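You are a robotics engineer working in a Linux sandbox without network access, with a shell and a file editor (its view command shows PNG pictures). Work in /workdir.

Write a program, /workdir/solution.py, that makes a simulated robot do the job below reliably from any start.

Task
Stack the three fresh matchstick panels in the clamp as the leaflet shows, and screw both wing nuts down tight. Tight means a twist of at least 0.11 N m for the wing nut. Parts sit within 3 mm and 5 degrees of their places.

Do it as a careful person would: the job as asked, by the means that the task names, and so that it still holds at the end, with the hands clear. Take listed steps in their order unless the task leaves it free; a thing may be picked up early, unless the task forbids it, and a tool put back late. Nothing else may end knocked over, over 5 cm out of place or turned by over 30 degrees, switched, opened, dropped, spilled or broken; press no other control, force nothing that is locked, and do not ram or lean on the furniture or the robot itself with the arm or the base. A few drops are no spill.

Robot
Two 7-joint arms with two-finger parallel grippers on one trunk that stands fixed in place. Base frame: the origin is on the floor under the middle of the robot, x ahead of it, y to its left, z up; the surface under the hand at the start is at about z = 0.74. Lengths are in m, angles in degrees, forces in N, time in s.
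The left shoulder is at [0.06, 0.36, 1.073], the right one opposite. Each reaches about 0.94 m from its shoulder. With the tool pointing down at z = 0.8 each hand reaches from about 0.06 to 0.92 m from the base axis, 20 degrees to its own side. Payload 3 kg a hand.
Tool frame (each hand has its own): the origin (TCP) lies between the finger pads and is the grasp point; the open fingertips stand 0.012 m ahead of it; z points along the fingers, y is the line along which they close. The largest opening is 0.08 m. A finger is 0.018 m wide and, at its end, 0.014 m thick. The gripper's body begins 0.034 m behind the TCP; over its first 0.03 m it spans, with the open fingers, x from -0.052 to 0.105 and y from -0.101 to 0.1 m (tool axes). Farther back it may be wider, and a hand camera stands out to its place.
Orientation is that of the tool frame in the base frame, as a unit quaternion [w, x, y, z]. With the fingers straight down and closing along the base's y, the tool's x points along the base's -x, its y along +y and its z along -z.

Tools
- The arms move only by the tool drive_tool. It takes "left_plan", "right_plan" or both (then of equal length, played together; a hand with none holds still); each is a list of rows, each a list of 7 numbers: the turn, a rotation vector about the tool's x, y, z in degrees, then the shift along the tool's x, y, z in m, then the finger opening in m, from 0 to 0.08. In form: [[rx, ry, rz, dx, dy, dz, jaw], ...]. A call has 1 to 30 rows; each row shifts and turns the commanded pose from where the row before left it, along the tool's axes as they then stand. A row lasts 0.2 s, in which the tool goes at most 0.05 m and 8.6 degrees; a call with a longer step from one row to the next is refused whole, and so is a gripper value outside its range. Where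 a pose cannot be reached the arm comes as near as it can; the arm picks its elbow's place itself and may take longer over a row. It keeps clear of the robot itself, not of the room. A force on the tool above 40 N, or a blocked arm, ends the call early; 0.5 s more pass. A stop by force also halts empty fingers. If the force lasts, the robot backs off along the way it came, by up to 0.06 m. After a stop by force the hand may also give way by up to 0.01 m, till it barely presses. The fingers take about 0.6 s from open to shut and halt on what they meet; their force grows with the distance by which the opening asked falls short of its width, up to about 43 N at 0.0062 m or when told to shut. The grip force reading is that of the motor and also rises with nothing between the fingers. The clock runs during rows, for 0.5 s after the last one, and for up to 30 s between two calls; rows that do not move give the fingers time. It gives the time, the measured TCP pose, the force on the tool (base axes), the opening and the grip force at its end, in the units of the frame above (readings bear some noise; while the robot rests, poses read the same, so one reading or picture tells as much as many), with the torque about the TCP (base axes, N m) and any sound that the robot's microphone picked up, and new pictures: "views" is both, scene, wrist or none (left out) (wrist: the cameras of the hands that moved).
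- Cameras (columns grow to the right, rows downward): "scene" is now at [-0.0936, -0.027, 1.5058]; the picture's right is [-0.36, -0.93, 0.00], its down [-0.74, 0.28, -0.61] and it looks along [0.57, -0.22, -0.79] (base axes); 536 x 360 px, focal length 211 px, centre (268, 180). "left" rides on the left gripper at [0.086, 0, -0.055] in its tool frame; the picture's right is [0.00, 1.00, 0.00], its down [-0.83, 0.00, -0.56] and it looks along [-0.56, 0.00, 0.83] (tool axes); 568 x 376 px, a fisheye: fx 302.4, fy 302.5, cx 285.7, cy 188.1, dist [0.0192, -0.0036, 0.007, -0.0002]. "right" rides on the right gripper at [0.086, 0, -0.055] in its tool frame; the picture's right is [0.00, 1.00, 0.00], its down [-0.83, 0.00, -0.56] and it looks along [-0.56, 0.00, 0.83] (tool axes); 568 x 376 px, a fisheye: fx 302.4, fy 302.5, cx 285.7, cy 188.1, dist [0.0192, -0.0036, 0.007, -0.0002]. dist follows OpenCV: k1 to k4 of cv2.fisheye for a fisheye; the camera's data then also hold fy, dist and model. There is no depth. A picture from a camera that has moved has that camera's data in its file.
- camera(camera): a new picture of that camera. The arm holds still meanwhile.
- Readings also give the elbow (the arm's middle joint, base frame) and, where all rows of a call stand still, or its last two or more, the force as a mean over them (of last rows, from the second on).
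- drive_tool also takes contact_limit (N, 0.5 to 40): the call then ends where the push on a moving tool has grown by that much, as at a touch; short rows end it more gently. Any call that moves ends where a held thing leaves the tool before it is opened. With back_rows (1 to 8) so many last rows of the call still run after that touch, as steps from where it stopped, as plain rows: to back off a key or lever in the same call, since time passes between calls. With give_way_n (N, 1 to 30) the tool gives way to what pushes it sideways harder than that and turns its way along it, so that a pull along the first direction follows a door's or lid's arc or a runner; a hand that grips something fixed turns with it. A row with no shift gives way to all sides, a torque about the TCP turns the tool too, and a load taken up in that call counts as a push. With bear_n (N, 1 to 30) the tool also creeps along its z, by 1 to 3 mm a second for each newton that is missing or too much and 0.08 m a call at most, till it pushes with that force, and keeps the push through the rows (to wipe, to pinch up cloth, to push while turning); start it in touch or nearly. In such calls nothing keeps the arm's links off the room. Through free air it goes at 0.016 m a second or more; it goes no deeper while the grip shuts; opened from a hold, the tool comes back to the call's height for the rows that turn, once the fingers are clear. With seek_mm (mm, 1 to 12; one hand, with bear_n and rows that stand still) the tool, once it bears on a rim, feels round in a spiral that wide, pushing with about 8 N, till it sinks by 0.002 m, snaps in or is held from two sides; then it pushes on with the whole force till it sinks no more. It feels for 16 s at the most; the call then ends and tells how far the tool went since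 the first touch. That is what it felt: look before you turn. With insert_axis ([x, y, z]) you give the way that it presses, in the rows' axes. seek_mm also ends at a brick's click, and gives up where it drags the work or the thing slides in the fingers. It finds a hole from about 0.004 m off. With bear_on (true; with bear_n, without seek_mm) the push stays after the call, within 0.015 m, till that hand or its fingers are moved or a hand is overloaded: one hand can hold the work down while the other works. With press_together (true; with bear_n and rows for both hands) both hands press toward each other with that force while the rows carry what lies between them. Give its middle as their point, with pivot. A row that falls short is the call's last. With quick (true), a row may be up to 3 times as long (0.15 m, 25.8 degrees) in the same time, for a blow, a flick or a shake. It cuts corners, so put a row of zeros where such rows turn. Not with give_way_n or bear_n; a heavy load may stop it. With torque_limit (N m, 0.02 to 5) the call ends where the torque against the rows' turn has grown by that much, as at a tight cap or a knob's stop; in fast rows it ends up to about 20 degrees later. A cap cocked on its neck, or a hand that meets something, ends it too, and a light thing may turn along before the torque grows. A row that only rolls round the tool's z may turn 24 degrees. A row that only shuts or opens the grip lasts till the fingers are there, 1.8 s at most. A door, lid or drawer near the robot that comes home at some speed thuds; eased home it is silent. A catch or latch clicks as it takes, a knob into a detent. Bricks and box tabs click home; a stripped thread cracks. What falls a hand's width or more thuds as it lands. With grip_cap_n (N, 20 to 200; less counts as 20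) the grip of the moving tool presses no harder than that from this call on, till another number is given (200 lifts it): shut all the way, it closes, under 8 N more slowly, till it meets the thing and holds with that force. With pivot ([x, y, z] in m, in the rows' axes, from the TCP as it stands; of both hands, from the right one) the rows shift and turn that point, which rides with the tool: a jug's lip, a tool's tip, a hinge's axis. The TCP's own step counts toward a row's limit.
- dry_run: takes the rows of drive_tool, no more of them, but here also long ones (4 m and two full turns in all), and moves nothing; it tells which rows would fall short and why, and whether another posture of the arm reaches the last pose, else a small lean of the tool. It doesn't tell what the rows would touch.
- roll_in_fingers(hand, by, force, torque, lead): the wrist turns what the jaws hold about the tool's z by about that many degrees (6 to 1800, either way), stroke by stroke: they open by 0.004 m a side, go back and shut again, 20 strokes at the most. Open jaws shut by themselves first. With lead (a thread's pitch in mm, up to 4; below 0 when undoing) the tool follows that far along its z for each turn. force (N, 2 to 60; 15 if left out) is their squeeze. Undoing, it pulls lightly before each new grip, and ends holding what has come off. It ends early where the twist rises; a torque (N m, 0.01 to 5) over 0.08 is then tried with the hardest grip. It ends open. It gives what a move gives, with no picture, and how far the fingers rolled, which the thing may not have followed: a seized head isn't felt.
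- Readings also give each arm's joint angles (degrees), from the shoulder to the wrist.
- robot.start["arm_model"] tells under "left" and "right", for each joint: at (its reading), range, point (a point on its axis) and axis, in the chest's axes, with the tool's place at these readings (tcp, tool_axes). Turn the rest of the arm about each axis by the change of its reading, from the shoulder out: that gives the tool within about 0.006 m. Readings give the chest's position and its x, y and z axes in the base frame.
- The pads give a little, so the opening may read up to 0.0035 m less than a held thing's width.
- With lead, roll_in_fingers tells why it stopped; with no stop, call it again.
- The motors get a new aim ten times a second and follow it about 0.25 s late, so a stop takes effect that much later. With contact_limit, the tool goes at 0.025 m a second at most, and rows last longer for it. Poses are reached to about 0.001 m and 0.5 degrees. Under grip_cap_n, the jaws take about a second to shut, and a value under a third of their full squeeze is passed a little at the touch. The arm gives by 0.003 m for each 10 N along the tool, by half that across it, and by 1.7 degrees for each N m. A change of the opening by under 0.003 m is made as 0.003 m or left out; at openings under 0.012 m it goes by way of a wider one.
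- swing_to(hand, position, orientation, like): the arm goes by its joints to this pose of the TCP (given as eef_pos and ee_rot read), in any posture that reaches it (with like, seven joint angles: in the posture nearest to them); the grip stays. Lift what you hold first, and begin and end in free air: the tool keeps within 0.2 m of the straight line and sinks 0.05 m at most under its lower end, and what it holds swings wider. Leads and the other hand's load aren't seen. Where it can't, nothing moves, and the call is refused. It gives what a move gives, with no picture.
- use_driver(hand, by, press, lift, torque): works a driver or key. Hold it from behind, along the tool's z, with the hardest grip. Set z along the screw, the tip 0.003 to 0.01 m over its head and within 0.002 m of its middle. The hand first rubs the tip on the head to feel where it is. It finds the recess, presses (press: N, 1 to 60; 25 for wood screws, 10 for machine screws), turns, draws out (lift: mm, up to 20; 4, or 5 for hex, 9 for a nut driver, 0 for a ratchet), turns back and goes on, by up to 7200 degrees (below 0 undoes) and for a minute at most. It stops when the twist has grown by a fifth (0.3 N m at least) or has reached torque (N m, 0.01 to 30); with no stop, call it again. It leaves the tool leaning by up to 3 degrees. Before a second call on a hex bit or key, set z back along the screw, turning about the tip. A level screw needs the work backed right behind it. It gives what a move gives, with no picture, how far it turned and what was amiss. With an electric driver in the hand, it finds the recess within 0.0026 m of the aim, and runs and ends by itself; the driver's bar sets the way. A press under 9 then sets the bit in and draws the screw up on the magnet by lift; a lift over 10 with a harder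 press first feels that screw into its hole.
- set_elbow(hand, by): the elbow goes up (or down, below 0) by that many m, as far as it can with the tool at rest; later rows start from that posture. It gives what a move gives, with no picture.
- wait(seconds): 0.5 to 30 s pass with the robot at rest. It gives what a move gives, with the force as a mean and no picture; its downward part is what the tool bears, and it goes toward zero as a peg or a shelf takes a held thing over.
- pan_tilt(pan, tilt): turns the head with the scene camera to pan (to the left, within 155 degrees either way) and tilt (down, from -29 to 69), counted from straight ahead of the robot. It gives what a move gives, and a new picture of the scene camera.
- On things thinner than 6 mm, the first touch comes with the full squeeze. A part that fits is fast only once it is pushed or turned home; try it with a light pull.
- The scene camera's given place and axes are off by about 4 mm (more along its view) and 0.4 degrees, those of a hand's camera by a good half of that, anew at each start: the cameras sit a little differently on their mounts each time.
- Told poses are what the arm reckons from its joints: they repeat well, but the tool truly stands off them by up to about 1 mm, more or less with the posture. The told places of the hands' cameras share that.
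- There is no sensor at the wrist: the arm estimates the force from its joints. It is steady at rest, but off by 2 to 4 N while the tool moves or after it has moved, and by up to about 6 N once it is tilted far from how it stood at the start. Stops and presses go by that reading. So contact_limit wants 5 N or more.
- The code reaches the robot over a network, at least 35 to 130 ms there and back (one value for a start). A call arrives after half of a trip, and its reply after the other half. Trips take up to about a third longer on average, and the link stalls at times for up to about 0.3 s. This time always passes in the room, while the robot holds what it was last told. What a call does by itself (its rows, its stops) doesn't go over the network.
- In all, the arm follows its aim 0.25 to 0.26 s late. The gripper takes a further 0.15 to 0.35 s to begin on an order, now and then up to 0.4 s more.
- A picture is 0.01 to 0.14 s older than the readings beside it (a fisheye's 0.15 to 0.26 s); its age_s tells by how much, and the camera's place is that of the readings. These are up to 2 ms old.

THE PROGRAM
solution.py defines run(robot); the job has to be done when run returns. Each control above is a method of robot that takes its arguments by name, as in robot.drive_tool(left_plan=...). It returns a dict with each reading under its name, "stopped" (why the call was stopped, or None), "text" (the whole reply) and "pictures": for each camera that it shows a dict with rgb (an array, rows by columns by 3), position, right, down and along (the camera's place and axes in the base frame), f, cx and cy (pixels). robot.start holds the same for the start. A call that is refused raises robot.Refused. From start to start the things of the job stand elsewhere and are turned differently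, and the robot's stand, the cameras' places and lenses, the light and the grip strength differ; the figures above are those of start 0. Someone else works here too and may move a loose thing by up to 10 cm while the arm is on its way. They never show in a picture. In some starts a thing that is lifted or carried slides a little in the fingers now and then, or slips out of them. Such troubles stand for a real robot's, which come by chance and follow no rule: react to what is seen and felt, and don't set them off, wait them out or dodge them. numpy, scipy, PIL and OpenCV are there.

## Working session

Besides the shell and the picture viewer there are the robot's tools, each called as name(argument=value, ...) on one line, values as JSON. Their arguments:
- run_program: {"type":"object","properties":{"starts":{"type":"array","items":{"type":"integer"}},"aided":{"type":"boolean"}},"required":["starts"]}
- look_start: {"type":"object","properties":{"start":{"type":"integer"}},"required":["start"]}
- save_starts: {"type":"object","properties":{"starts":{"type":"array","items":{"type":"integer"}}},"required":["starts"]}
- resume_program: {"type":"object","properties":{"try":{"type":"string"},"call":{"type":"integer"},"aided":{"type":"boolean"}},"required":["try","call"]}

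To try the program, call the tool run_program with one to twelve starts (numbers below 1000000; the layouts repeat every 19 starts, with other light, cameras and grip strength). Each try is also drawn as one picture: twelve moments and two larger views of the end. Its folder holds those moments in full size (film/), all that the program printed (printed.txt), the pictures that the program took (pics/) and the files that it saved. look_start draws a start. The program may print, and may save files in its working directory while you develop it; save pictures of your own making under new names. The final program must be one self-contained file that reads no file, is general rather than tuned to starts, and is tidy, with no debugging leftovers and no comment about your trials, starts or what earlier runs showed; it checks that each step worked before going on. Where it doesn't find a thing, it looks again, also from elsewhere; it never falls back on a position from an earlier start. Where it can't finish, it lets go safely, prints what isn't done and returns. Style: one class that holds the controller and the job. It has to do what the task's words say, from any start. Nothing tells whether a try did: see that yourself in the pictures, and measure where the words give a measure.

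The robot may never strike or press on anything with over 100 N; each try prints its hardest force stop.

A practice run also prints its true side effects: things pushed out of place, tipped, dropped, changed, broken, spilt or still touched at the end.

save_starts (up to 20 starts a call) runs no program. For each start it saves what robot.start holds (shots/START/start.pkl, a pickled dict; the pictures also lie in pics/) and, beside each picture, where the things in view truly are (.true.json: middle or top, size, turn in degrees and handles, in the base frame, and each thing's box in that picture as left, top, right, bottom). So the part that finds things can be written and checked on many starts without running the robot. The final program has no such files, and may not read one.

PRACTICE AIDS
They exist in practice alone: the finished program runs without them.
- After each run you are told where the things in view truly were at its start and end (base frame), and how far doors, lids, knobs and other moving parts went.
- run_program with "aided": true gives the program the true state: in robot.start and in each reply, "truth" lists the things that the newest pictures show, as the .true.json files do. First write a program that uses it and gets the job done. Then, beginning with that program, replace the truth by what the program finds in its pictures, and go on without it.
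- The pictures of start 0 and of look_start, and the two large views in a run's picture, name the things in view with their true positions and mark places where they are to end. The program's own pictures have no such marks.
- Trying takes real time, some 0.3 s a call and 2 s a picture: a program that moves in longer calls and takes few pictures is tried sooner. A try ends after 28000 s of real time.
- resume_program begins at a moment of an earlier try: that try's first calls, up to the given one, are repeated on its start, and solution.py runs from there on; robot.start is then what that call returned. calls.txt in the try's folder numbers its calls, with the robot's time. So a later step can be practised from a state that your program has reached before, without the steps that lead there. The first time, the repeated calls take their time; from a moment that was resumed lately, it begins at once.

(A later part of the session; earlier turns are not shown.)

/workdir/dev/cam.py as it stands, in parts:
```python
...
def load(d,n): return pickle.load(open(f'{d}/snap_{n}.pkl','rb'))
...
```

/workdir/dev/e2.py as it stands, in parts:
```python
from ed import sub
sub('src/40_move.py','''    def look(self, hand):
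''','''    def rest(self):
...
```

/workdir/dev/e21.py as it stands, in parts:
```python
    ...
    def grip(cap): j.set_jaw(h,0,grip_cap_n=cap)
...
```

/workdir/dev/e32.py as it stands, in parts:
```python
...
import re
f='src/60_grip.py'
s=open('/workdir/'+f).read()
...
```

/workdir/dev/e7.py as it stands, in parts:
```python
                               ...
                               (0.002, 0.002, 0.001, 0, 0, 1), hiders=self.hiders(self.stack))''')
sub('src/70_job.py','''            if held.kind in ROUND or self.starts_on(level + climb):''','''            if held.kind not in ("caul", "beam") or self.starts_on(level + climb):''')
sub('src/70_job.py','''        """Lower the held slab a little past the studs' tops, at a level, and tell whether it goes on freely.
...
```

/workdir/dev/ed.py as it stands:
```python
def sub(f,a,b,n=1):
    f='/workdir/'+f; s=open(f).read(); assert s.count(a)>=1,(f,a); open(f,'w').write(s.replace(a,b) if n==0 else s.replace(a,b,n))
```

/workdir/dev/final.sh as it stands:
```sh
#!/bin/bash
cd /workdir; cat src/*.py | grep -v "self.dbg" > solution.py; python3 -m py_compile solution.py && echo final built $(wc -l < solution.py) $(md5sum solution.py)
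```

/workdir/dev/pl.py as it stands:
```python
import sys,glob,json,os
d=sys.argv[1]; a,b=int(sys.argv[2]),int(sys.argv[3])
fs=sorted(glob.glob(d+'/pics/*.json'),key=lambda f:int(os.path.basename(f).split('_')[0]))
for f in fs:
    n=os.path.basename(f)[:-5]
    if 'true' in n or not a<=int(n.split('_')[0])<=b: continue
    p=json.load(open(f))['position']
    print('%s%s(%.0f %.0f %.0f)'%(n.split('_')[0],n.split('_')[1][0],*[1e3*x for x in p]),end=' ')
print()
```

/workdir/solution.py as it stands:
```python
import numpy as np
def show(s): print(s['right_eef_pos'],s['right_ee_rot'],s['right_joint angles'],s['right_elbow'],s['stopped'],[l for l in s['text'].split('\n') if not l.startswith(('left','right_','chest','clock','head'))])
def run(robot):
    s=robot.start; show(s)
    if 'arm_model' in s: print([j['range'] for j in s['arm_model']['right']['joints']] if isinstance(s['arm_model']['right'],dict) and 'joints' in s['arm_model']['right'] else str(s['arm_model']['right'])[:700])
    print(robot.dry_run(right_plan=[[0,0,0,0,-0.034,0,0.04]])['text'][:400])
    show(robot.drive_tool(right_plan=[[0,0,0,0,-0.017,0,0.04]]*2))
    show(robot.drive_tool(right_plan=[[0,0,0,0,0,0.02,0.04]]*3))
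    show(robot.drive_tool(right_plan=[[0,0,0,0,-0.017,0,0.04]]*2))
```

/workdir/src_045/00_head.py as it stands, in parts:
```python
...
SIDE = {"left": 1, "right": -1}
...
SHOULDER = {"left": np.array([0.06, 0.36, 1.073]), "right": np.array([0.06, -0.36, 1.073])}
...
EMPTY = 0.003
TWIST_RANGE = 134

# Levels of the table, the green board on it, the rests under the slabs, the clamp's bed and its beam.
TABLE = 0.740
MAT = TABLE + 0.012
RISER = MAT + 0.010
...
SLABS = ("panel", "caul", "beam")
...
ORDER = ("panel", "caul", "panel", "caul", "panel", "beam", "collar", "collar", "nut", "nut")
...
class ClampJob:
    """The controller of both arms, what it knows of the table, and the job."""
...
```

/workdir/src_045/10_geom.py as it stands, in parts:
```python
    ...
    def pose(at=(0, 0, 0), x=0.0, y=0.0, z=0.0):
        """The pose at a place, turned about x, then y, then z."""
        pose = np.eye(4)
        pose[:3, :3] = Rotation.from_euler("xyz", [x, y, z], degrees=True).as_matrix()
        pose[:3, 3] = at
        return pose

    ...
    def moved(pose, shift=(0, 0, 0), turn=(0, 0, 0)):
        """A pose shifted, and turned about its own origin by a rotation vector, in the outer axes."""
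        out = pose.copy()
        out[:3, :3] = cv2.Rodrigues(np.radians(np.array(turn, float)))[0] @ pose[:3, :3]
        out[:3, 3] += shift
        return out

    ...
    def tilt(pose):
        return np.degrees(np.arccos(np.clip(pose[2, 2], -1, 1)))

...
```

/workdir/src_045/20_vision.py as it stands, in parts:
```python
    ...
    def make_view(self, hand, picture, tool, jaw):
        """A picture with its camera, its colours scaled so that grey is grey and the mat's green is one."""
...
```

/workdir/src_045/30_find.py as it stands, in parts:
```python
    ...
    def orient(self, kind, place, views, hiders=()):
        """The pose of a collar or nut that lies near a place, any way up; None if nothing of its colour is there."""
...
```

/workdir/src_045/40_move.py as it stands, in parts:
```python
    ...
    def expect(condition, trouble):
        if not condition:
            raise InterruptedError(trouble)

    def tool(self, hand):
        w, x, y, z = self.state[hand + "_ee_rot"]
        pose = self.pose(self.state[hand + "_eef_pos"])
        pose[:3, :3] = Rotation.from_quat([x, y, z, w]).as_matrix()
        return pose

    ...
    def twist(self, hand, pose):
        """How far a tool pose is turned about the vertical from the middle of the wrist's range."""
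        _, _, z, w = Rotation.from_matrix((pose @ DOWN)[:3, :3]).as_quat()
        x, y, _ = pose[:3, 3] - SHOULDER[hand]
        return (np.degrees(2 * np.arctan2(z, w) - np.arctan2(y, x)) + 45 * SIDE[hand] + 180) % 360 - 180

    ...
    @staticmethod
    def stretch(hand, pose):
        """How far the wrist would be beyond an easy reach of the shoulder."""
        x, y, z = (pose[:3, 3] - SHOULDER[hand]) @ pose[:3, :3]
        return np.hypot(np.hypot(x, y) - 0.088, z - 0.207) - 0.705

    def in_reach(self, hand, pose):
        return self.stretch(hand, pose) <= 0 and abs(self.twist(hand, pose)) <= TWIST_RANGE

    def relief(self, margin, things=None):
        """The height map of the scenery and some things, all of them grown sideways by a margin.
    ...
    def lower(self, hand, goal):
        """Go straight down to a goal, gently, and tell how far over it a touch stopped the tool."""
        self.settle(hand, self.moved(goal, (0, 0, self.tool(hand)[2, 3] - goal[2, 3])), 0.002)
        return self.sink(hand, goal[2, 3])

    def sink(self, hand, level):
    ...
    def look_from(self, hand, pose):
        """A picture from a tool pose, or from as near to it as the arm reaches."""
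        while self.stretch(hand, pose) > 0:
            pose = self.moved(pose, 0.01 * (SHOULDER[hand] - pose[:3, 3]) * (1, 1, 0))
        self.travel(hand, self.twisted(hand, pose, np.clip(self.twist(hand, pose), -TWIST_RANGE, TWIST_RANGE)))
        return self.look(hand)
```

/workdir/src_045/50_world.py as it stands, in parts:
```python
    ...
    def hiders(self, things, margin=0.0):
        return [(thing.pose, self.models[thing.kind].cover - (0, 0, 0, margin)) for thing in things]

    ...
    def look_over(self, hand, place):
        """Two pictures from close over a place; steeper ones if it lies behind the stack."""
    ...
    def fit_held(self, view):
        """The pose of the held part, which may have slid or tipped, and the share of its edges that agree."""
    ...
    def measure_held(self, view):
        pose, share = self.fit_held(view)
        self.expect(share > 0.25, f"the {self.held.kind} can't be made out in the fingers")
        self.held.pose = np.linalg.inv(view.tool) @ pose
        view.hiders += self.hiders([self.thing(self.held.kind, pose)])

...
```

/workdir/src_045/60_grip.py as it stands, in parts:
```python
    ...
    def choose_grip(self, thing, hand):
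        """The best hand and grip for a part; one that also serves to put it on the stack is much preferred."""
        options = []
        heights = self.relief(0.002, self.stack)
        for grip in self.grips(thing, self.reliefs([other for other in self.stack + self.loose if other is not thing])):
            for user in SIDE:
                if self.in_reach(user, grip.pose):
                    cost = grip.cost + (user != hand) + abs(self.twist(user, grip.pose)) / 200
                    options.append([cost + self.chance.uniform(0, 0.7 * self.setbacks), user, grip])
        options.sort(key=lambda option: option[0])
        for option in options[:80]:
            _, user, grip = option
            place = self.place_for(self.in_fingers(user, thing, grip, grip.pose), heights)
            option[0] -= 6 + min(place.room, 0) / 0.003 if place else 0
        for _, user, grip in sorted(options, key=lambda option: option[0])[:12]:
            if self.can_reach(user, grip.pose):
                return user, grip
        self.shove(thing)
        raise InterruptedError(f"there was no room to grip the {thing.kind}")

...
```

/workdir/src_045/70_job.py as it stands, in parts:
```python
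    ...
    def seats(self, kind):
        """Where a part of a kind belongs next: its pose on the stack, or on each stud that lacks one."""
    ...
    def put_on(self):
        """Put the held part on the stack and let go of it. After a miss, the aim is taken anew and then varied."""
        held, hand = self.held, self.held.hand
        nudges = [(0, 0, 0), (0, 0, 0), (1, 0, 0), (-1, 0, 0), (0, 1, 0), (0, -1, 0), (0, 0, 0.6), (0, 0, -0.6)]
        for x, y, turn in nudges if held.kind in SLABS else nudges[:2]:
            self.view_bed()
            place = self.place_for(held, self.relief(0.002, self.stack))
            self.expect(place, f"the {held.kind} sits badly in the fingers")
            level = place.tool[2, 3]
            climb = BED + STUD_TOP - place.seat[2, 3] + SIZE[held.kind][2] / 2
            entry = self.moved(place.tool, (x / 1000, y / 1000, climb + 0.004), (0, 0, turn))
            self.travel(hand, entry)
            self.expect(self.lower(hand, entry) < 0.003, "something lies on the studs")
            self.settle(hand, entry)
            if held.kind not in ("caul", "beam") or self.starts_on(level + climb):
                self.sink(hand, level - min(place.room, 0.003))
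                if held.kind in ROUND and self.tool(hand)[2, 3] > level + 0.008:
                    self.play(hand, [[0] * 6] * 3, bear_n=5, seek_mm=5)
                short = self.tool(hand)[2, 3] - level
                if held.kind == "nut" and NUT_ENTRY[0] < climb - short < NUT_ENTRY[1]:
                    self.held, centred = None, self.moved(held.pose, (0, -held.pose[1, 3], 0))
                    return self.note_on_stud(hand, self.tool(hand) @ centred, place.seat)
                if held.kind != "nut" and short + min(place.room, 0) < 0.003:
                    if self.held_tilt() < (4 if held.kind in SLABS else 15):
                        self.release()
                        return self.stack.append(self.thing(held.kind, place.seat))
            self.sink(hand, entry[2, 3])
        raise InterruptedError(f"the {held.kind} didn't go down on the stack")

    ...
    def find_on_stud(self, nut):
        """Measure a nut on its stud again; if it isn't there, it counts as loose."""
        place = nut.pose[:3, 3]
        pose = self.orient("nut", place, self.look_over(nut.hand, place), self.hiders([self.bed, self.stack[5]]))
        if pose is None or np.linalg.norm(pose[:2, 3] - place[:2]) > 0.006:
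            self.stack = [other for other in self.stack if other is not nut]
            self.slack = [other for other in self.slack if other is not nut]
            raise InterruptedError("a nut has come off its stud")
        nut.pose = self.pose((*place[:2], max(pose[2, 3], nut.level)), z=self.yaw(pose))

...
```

resume_program(try="045_start62014", call=329)

```text
start 62014: the program ran to its end; ended at 514 s after 4 calls; force stops 0; side effects: none; picture: runs/046_start62014/film.png
truly, at the start (base frame, m): fresh panel middle [0.564, 0.015, 0.766], turned -90.0 degrees; caul middle [0.484, -0.46, 0.767], turned -90.0 degrees; fresh panel middle [0.474, 0.015, 0.766], turned -90.0 degrees; caul middle [0.394, -0.46, 0.767], turned -90.0 degrees; fresh panel middle [0.384, 0.015, 0.766], turned -90.0 degrees; clamp beam middle [0.597, -0.463, 0.761], turned -105.0 degrees; collar middle [0.568, -0.324, 0.757], turned -18.0 degrees; collar middle [0.312, -0.325, 0.745], turned 168.0 degrees; wing nut middle [0.352, -0.211, 0.762], turned 38.0 degrees; wing nut middle [0.394, -0.121, 0.762], turned 59.0 degrees; clamp bed middle [0.489, -0.22, 0.803], turned -90.0 degrees; clamp kit board middle [0.474, -0.22, 0.751], turned -90.0 degrees; clamp kit leaflet middle [0.772, -0.237, 0.873], turned -94.0 degrees
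truly, at the end (base frame, m): fresh panel middle [0.489, -0.22, 0.774], turned -90.0 degrees; caul middle [0.489, -0.221, 0.782], turned -90.0 degrees; fresh panel middle [0.489, -0.219, 0.809], turned -90.0 degrees; caul middle [0.489, -0.22, 0.8], turned -90.0 degrees; fresh panel middle [0.489, -0.22, 0.791], turned -90.0 degrees; clamp beam middle [0.489, -0.22, 0.821], turned -90.0 degrees; collar middle [0.488, -0.149, 0.836], turned -69.0 degrees; collar middle [0.312, -0.325, 0.745], turned 168.0 degrees; wing nut middle [0.352, -0.211, 0.762], turned 38.0 degrees; wing nut middle [0.394, -0.121, 0.762], turned 59.0 degrees; clamp kit board middle [0.474, -0.22, 0.751], turned -90.0 degrees; clamp bed middle [0.489, -0.22, 0.803], turned -90.0 degrees
[0.3095, -0.2916, 0.8706] [-0.002, 0.002, 1.0, 0.001] [-40.9, -93.9, 89.8, 173.8, 90.1, 94.1, -34.5] [-0.1239, -0.0908, 1.0518] None ['right hand out of reach, approached as far as the arm can: row 2 (row 2: joint 4 at its end (1 is at the shoulder); short by 0.017 m and 1.0 degrees)', "right joints allow a turn about the tool's z of: [150.0, -170.0]"]
{'at': [1.86, -28.96, 4.51, 153.58, 2.65, 55.32, 4.27], 'range': [[-164.0, 164.0], [-99.0, 99.0], [-164.0, 164.0], [6.0, 174.0], [-164.0, 164.0], [-33.0, 179.0], [-209.0, 119.0]], 'point': [[0.06, -0.36, 0.0], [0.06, -0.36, 0.0], [-0.0929, -0.365, 0.2765], [-0.0212, -0.3561, 0.3163], [0.3402, -0.3252, 0.1657], [0.3402, -0.3252, 0.1657], [0.428, -0.3186, 0.0587]], 'axis': [[0.0, 0.0, 1.0], [-0.0324, 0.9995, 0.0], [-0.4839, -0.0157, 0.875], [-0.101, 0.9942, -0.038], [0.8202, 0.0616, -0.5688], [-0.0749, 0.9972, 0.0], [0.0003, 0.0, -1.0]], 'slides': [False, False, False, False, False, False, False], 'tcp': [0.428, -0.3186, -0.0413], 'tool_axes': [[-1.0, -0.0004, -0.0003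], [-0.0004, 1.0, 0.0], [0
right hand would fall short: row 1 (row 1: joint 4 at its end (1 is at the shoulder); short by 0.023 m and 0.0 degrees; another posture of the arm reaches the last pose)
[0.3098, -0.2936, 0.8704] [-0.002, 0.002, 1.0, 0.001] [-41.4, -93.9, 89.7, 173.8, 90.1, 94.1, -35.0] [-0.1221, -0.0899, 1.0518] None ["right hand out of reach, approached as far as the arm can: row 1 (row 1: the arm would meet the robot's body; short by 0.015 m and 0.0 degrees)", "right joints allow a turn about the tool's z of: [150.0, -170.0]"]
[0.3091, -0.2932, 0.8098] [-0.003, 0.002, 1.0, 0.001] [-44.9, -79.0, 102.4, 172.2, 100.7, 77.8, -36.8] [-0.1051, -0.082, 1.1158] None ["right joints allow a turn about the tool's z of: [150.0, -110.0]"]
[0.3096, -0.3278, 0.811] [-0.001, 0.001, 1.0, 0.001] [-50.4, -80.1, 102.7, 173.4, 101.5, 78.8, -43.8] [-0.0781, -0.066, 1.11] None ["right joints allow a turn about the tool's z of: [160.0, -160.0]"]
```

```bash
cd /workdir && cp final_045.py.txt solution.py; python3 dev/pl.py runs/045_start62011 300 480; python3 dev/pl.py runs/045_start62018 480 800
```

```text
304r(490 -223 906) 307r(490 -222 902) 311r(490 -223 869) 317r(519 -179 946) 320r(518 -40 946) 328l(683 -68 900) 334l(572 -42 961) 337l(405 -42 962) 344l(500 -107 901) 350l(220 88 936) 357l(220 227 936) 363l(222 155 860) 371l(404 -42 962) 375l(570 -42 960) 382l(486 42 900) 388l(570 -43 961) 392l(404 -42 962) 401l(486 42 900) 416l(443 240 1131) 420l(643 239 1131) 425r(443 -60 1132) 429r(618 -72 1129) 432r(644 -359 1130) 435r(444 -359 1129) 438r(403 -2 1025) 441r(343 -130 1024) 444r(448 -260 1024) 447r(606 -204 1024) 450r(620 -60 1024) 457l(261 53 950) 461l(261 -87 948) 467l(309 56 872) 473l(403 -43 961) 477l(570 -42 960) 
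484l(424 217 872) 490l(508 11 961) 493l(672 10 960) 581r(673 -171 1028) 584r(636 -50 990) 590r(759 -77 882) 597r(673 -145 960) 600r(507 -146 959) 705l(499 -73 1040) 708l(500 -214 1042) 711l(354 120 1130) 714l(555 121 1130) 721r(355 -180 1129) 724r(555 -180 1129) 727r(555 -480 1129) 730r(354 -481 1130) 733r(508 49 1024) 736r(445 -81 1024) 740r(549 -210 1024) 744r(707 -158 1024) 747r(724 -13 1025) 751r(500 -73 1040) 754r(498 -212 1040) 767r(498 -68 1040) 770r(498 72 1039) 
```

```bash
cd /workdir && python3 - <<'EOF'
import cv2, numpy as np
n=[('62011','363_left'),('62011','382_left'),('62011','401_left'),('62018','705_left'),('62018','708_left'),('62018','751_right')]
ims=[cv2.imread('runs/045_start%s/pics/%s.png'%k) for k in n]
for k,i in zip(n,ims): cv2.putText(i,' '.join(k),(5,20),0,0.6,(0,255,255),2)
cv2.imwrite('/tmp/a.png',np.vstack([np.hstack(ims[:3]),np.hstack(ims[3:])]))
EOF
```

```text
(no output)
```

View /tmp/a.png

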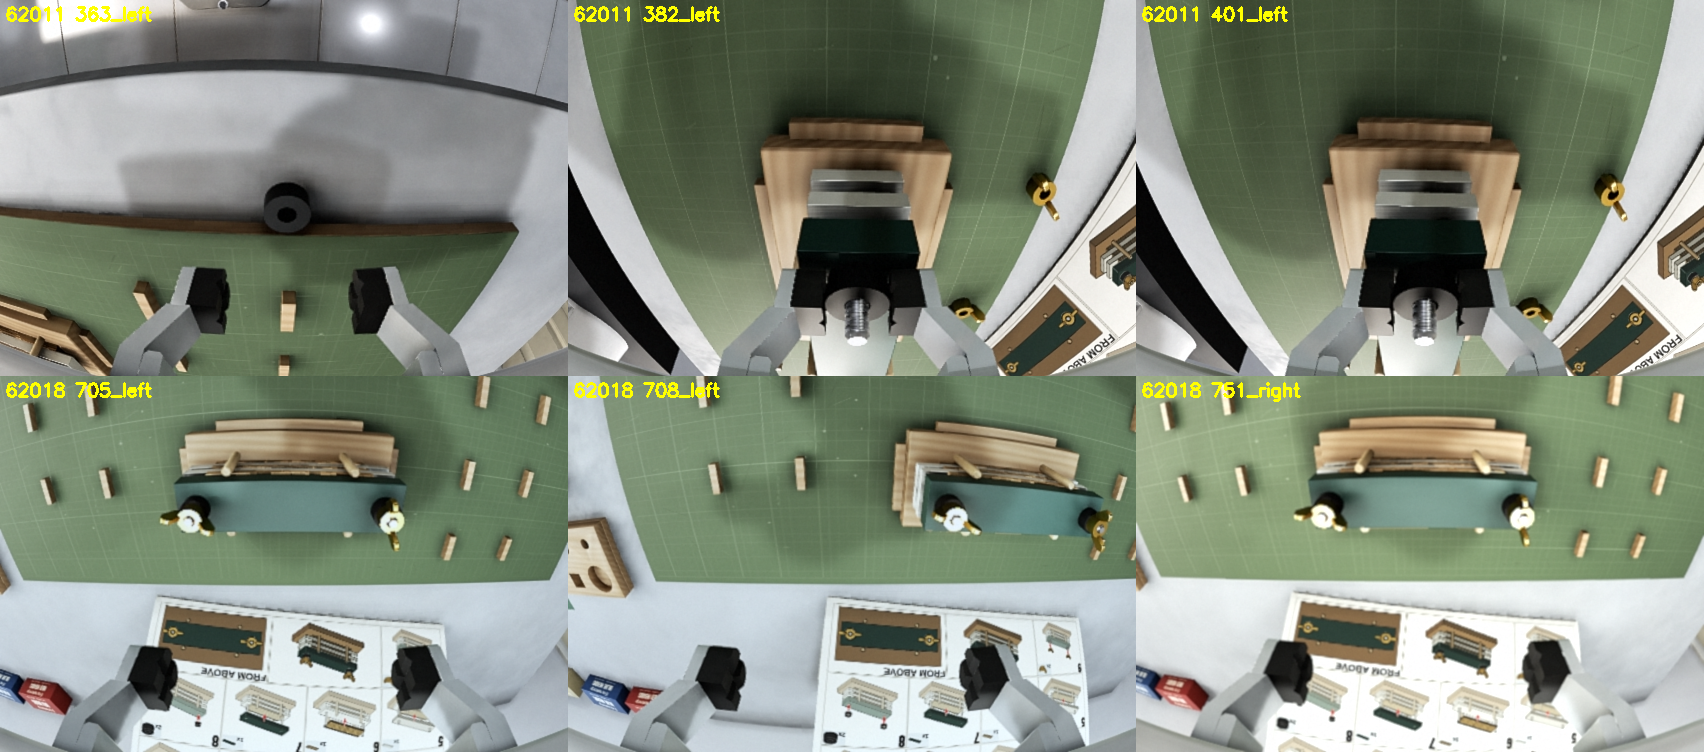

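```bash
cd /workdir && cat > dev/lib2.py <<'EOF'
import pickle,sys,os,glob,re,json,numpy as np,cv2
exec(''.join(open('/workdir/src/'+f).read() for f in sorted(os.listdir('/workdir/src')) if f.endswith('.py')))
np.set_printoptions(suppress=True,precision=1,linewidth=200)
_d=pickle.load(open(sorted(glob.glob('/workdir/runs/041_start3002/v*.pkl'))[0],'rb'))
def _told(p):
    t=np.eye(4); t[:3,:3]=np.array([p[k] for k in ('right','down','along')]).T; t[:3,3]=p['position']; return t
CAM=np.linalg.inv(_told(_d['pic']))@_d['tool']
def job(): return ClampJob(SimpleNamespace(start={}))
def rawview(j,run,name,jaw=0.08):
    p=json.load(open('/workdir/runs/%s/pics/%s.json'%(run,name))); p['rgb']=cv2.imread('/workdir/runs/%s/pics/%s.png'%(run,name))[...,::-1].copy()
    return j.make_view(name.split('_')[1],p,_told(p)@CAM,jaw)
def pkview(j,f):
    d=pickle.load(open(f,'rb')); j.mount=d['mount']; j.bed,j.stack,j.held=d['bed'],d['stack'],d['held']
    return j.make_view(d['hand'],d['pic'],d['tool'],d['jaw']),d
EOF
cat > dev/t71.py <<'EOF'
exec(open('/workdir/dev/lib2.py').read())
j=job()
for a,b in (('375_left','382_left'),('392_left','401_left')):
    j.held=SimpleNamespace(kind='collar',hand='left',pose=j.pose((0,0,0.009))@DOWN,width=0.022)
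    v=rawview(j,'045_start62011',a,0.021); j.measure_held(v); print(j.held.pose[:3,3]*1e3,j.tilt(DOWN@j.held.pose))
    p,s=j.fit_held(rawview(j,'045_start62011',b,0.021)); print('  down',p[:3,3]*1e3,'tilt %.1f share %.2f'%(j.tilt(p),s))
def on_stud(j,place,views,hiders):
    fits=[j.fit('nut',j.pose(place,z=yaw),views,(0.001,0.001,0.003,0,0,8),(6,4,3,2),hiders) for yaw in range(0,180,15)]
    fits.sort(key=lambda f:-f[1]); p,s=fits[0]
    other=max([f[1] for f in fits if abs((j.yaw(f[0])-j.yaw(p)+90)%180-90)>25]+[0])
    return p,s,other
for run,names,place in (('045_start62018',('705_left','708_left'),(0.589,-0.142,0.851)),('045_start62018',('751_right','754_right'),(0.589,-0.142,0.851)),('042_start51003',('804_left','807_left'),(0.589,-0.142,0.858))):
    vs=[rawview(j,run,n) for n in names]; place=np.array(place)
    p=j.orient('nut',place,vs); print(run,'orient',None if p is None else (p[:3,3]*1e3,round(j.yaw(p)),round(j.tilt(p))))
    p,s,o=on_stud(j,place,vs,[]); print('   constrained',p[:3,3]*1e3,round(j.yaw(p)),'%.2f %.2f'%(s,o))
R=[];N=[]
for d in sorted(glob.glob('/workdir/runs/039_*')+glob.glob('/workdir/runs/04[13]_*')):
    if not os.path.exists(d+'/notes.txt'): continue
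    fs=sorted(glob.glob(d+'/v*.pkl')); num=lambda f:int(f[-8:-4]); T=open(d+'/notes.txt').read()
    for n in re.findall(r'\[(\d+)\] on stud',T):
        two=[f for f in fs if num(f)<=int(n)][-2:]; (v1,_),(v2,D)=pkview(j,two[0]),pkview(j,two[1])
        mid=(v1.tool[:3,3]+v2.tool[:3,3])/2
        nut=min([t for t in j.stack if t.kind=='nut'],key=lambda t:np.linalg.norm(t.pose[:2,3]-mid[:2]))
        t=min([t for t in D['truth'] if t['name']=='wing nut'],key=lambda t:np.linalg.norm(t['centre'][:2]-mid[:2]))
        p,s,o=on_stud(j,nut.pose[:3,3],[v1,v2],j.hiders([j.bed,j.stack[5]]))
        R.append((s,o,(j.yaw(p)-t['yaw']+90)%180-90,(p[2,3]-t['centre'][2])*1e3))
    n=re.findall(r'\[(\d+)\] == tightening',T)[0]
    two=[f for f in fs if num(f)<=int(n)][-2:]; (v1,_),(v2,D)=pkview(j,two[0]),pkview(j,two[1])
    N.append(max(on_stud(j,j.moved(seat,(0,0,0.003))[:3,3],[v1,v2],j.hiders([j.bed,j.stack[5]]))[1] for seat in j.seats('nut')))
R=np.array(R); print(len(R),'share',np.sort(R[:,0])[:8]*100,'margin',np.sort(R[:,0]-R[:,1])[:6]*100,'yaw',np.sort(abs(R[:,2]))[-5:],'z',R[:,3].min(),R[:,3].max())
print('bare',np.sort(N)[-8:]*100)
EOF
OMP_NUM_THREADS=1 python3 dev/t71.py
```

```text
[-2.3  1.8  9.1] 0.0841348404119806
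  down [491.2 -38.2 835.8] tilt 24.7 share 0.57
[-2.1  1.8  8.9] 0.7872592277590668
  down [490.6 -38.8 835.3] tilt 24.3 share 0.57
045_start62018 orient (array([ 589.1, -141.3,  853.1]), 72, 1)
   constrained [ 589.1 -141.3  853. ] 72 0.56 0.27
045_start62018 orient (array([ 589.8, -145.5,  846.9]), -108, 12)
   constrained [ 589.2 -144.1  849. ] 73 0.45 0.18
042_start51003 orient (array([ 574.6, -155. ,  857.1]), 100, 83)
   constrained [ 589.2 -142.1  858.4] 58 0.10 0.05
21 share [48.3 56.  71.  72.4 75.5 82.  82.1 82.3] margin [26.3 28.7 30.6 32.9 33.7 35.5] yaw [0.5 0.5 0.5 0.6 0.7] z -0.6872036715372953 0.8832348325903405
bare [11.8 11.9 12.4 12.6 16.6 19.7 24.5 25.3]
```

```bash
cd /workdir && cat > /tmp/e.py <<'EOF'
import sys; sys.path.insert(0,'/workdir/dev')
from ed import sub
sub('src/00_head.py','''TWIST_RANGE = 134
''','''TWIST_RANGE = 134

# How far the wrist is from the shoulder with the elbow nearly folded, and with the arm stretched at ease.
FOLDED, STRETCHED = 0.185, 0.705
''')
sub('src/40_move.py','''    def stretch(hand, pose):
        """How far the wrist would be beyond an easy reach of the shoulder."""
        x, y, z = (pose[:3, 3] - SHOULDER[hand]) @ pose[:3, :3]
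        return np.hypot(np.hypot(x, y) - 0.088, z - 0.207) - 0.705
''','''    def span(hand, pose):
        """How far the wrist would be from the shoulder."""
        x, y, z = (pose[:3, 3] - SHOULDER[hand]) @ pose[:3, :3]
        return np.hypot(np.hypot(x, y) - 0.088, z - 0.207)
''')
sub('src/40_move.py','return self.stretch(hand, pose) <= 0 and abs','return self.span(hand, pose) <= STRETCHED and abs')
sub('src/40_move.py','''        while self.stretch(hand, pose) > 0:
            pose = self.moved(pose, 0.01 * (SHOULDER[hand] - pose[:3, 3]) * (1, 1, 0))
''','''        while not FOLDED <= self.span(hand, pose) <= STRETCHED:
            inward = 0.01 if self.span(hand, pose) > STRETCHED else -0.01
            pose = self.moved(pose, inward * (SHOULDER[hand] - pose[:3, 3]) * (1, 1, 0))
''')
sub('src/40_move.py','''goal[2, 3])), 0.002)
        return self.sink''','''goal[2, 3])), 0.002)
        self.expect(np.hypot(*(self.tool(hand) - goal)[:2, 3]) < 0.005, "the arm doesn't get to its place")
        return self.sink''')
sub('src/60_grip.py','''        options = []
        heights = self.relief(0.002, self.stack)
''','''        options, heights = [], self.relief(0.002, self.stack)
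        dislike = {user: (user != hand) + self.chance.uniform(0, 1.5 * self.setbacks) for user in SIDE}
''')
sub('src/60_grip.py','''                    cost = grip.cost + (user != hand) + abs(self.twist(user, grip.pose)) / 200
''','''                    cramped = self.span(user, self.moved(grip.pose, (0, 0, 0.1))) < FOLDED
                    cost = grip.cost + dislike[user] + abs(self.twist(user, grip.pose)) / 200 + 4 * cramped
''')
sub('src/70_job.py','(4 if held.kind in SLABS else 15)','(4 if held.kind in SLABS else 35)')
sub('src/70_job.py','''        """Measure a nut on its stud again; if it isn't there, it counts as loose."""
        place = nut.pose[:3, 3]
        pose = self.orient("nut", place, self.look_over(nut.hand, place), self.hiders([self.bed, self.stack[5]]))
        if pose is None or np.linalg.norm(pose[:2, 3] - place[:2]) > 0.006:
''','''        """Measure how high a nut sits on its stud and how it is turned; if it isn't there, it counts as loose."""
        place = nut.pose[:3, 3]
        views, hiders = self.look_over(nut.hand, place), self.hiders([self.bed, self.stack[ORDER.index("beam")]])
        fits = [self.fit("nut", self.pose((*place[:2], nut.level + up), z=yaw), views, (0.002, 0.002, 0.003, 0, 0, 8),
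                         (6, 4, 3, 2), hiders) for up in (0.001, 0.006) for yaw in range(0, 180, 15)]
        pose, share = max(fits, key=lambda fit: fit[1])
        if share < 0.35:
''')
EOF
python3 /tmp/e.py; grep -n "stretch\|\.span\|orient(" src/*.py | cut -c1-140; grep -E "examined . nut \(31|grip" runs/039_start*/notes.txt | grep -A1 "nut (31. -41" | cut -c1-170
cat > dev/t72.py <<'EOF'
exec(open('/workdir/dev/lib2.py').read())
j=job()
def on_stud(j,place,level,views,hiders):
    fits=[j.fit('nut',j.pose((*place[:2],level+up),z=yaw),views,(0.002,0.002,0.003,0,0,8),(6,4,3,2),hiders) for up in (0.001,0.006) for yaw in range(0,180,15)]
    fits.sort(key=lambda f:-f[1]); p,s=fits[0]
    return p,s,max([f[1] for f in fits if abs((j.yaw(f[0])-j.yaw(p)+90)%180-90)>25]+[0])
for run,names in (('045_start62018',('705_left','708_left')),('045_start62018',('751_right','754_right')),('042_start51003',('804_left','807_left'))):
    p,s,o=on_stud(j,(0.589,-0.142),0.8505,[rawview(j,run,n) for n in names],[]); print(run,p[:3,3]*1e3,round(j.yaw(p)),'%.2f %.2f'%(s,o))
R=[];N=[]
for d in sorted(glob.glob('/workdir/runs/03[279]_*')+glob.glob('/workdir/runs/04[13]_*')):
    if not os.path.exists(d+'/notes.txt'): continue
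    fs=sorted(glob.glob(d+'/v*.pkl')); num=lambda f:int(f[-8:-4]); T=open(d+'/notes.txt').read()
    if len(fs)<40: continue
    for n in re.findall(r'\[(\d+)\] on stud',T):
        two=[f for f in fs if num(f)<=int(n)][-2:]; (v1,_),(v2,D)=pkview(j,two[0]),pkview(j,two[1])
        mid=(v1.tool[:3,3]+v2.tool[:3,3])/2
        nut=min([t for t in j.stack if t.kind=='nut'],key=lambda t:np.linalg.norm(t.pose[:2,3]-mid[:2]))
        t=min([t for t in D['truth'] if t['name']=='wing nut'],key=lambda t:np.linalg.norm(t['centre'][:2]-mid[:2]))
        p,s,o=on_stud(j,nut.pose[:3,3],nut.level,[v1,v2],j.hiders([j.bed,j.stack[5]]))
        R.append((s,o,(j.yaw(p)-t['yaw']+90)%180-90,(p[2,3]-t['centre'][2])*1e3))
    for n in re.findall(r'\[(\d+)\] == tightening',T)[:1]:
        two=[f for f in fs if num(f)<=int(n)][-2:]; (v1,_),(v2,D)=pkview(j,two[0]),pkview(j,two[1])
        if len(j.stack)==8: N.append(max(on_stud(j,seat[:3,3],0.8505,[v1,v2],j.hiders([j.bed,j.stack[5]]))[1] for seat in j.seats('nut')))
R=np.array(R); print(len(R),'share',np.sort(R[:,0])[:8]*100,'margin',np.sort(R[:,0]-R[:,1])[:6]*100,'yaw',np.sort(abs(R[:,2]))[-5:],'z',R[:,3].min(),R[:,3].max())
print('bare',len(N),np.sort(N)[-8:]*100)
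EOF
OMP_NUM_THREADS=1 python3 dev/t72.py
```

```text
src/00_head.py:28:# How far the wrist is from the shoulder with the elbow nearly folded, and with the arm stretched at ease.
src/30_find.py:139:    def orient(self, kind, place, views, hiders=()):
src/30_find.py:183:            guess = self.orient(kind, guess[:3, 3], views, hiders)
src/40_move.py:62:        return self.span(hand, pose) <= STRETCHED and abs(self.twist(hand, pose)) <= TWIST_RANGE
src/40_move.py:178:        while not FOLDED <= self.span(hand, pose) <= STRETCHED:
src/40_move.py:179:            inward = 0.01 if self.span(hand, pose) > STRETCHED else -0.01
src/60_grip.py:83:                    cramped = self.span(user, self.moved(grip.pose, (0, 0, 0.1))) < FOLDED
runs/039_start3013/notes.txt:[547] examined r nut (311 -417 750) y66.9 t0 err [-0.1  0.1  0.5] y-0.1 truetilt 0 score 0.92
runs/039_start3013/notes.txt:[548] grip r cost 1.4 w40 open62 pitch0 lean0 twist-55 z764.5
045_start62018 [ 589.1 -141.2  853. ] 72 0.54 0.27
045_start62018 [ 589.2 -144.2  848.9] 73 0.45 0.18
042_start51003 [ 590.1 -142.5  857.9] 48 0.09 0.07
36 share [48.6 50.2 56.3 58.1 71.9 72.4 75.2 76.2] margin [26.3 27.5 30.8 32.1 32.3 32.9] yaw [0.8 0.8 0.9 1.  1. ] z -1.3153487891007787 1.1167404571890138
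bare 22 [12.7 12.9 14.6 15.5 21.3 22.6 23.  27. ]
```

```bash
cd /workdir && sed -i 's/def orient(self, kind, place, views, hiders=()):/def orient(self, kind, place, views, hiders):/' src/30_find.py && dev/final.sh && awk 'length>120' solution.py | wc -l && cp solution.py final_047.py.txt && rm -rf src_047 && cp -r src src_047
```

```text
final built 1600 8bc5ef41da894759c55ea50a787ec9cb solution.py
0
```

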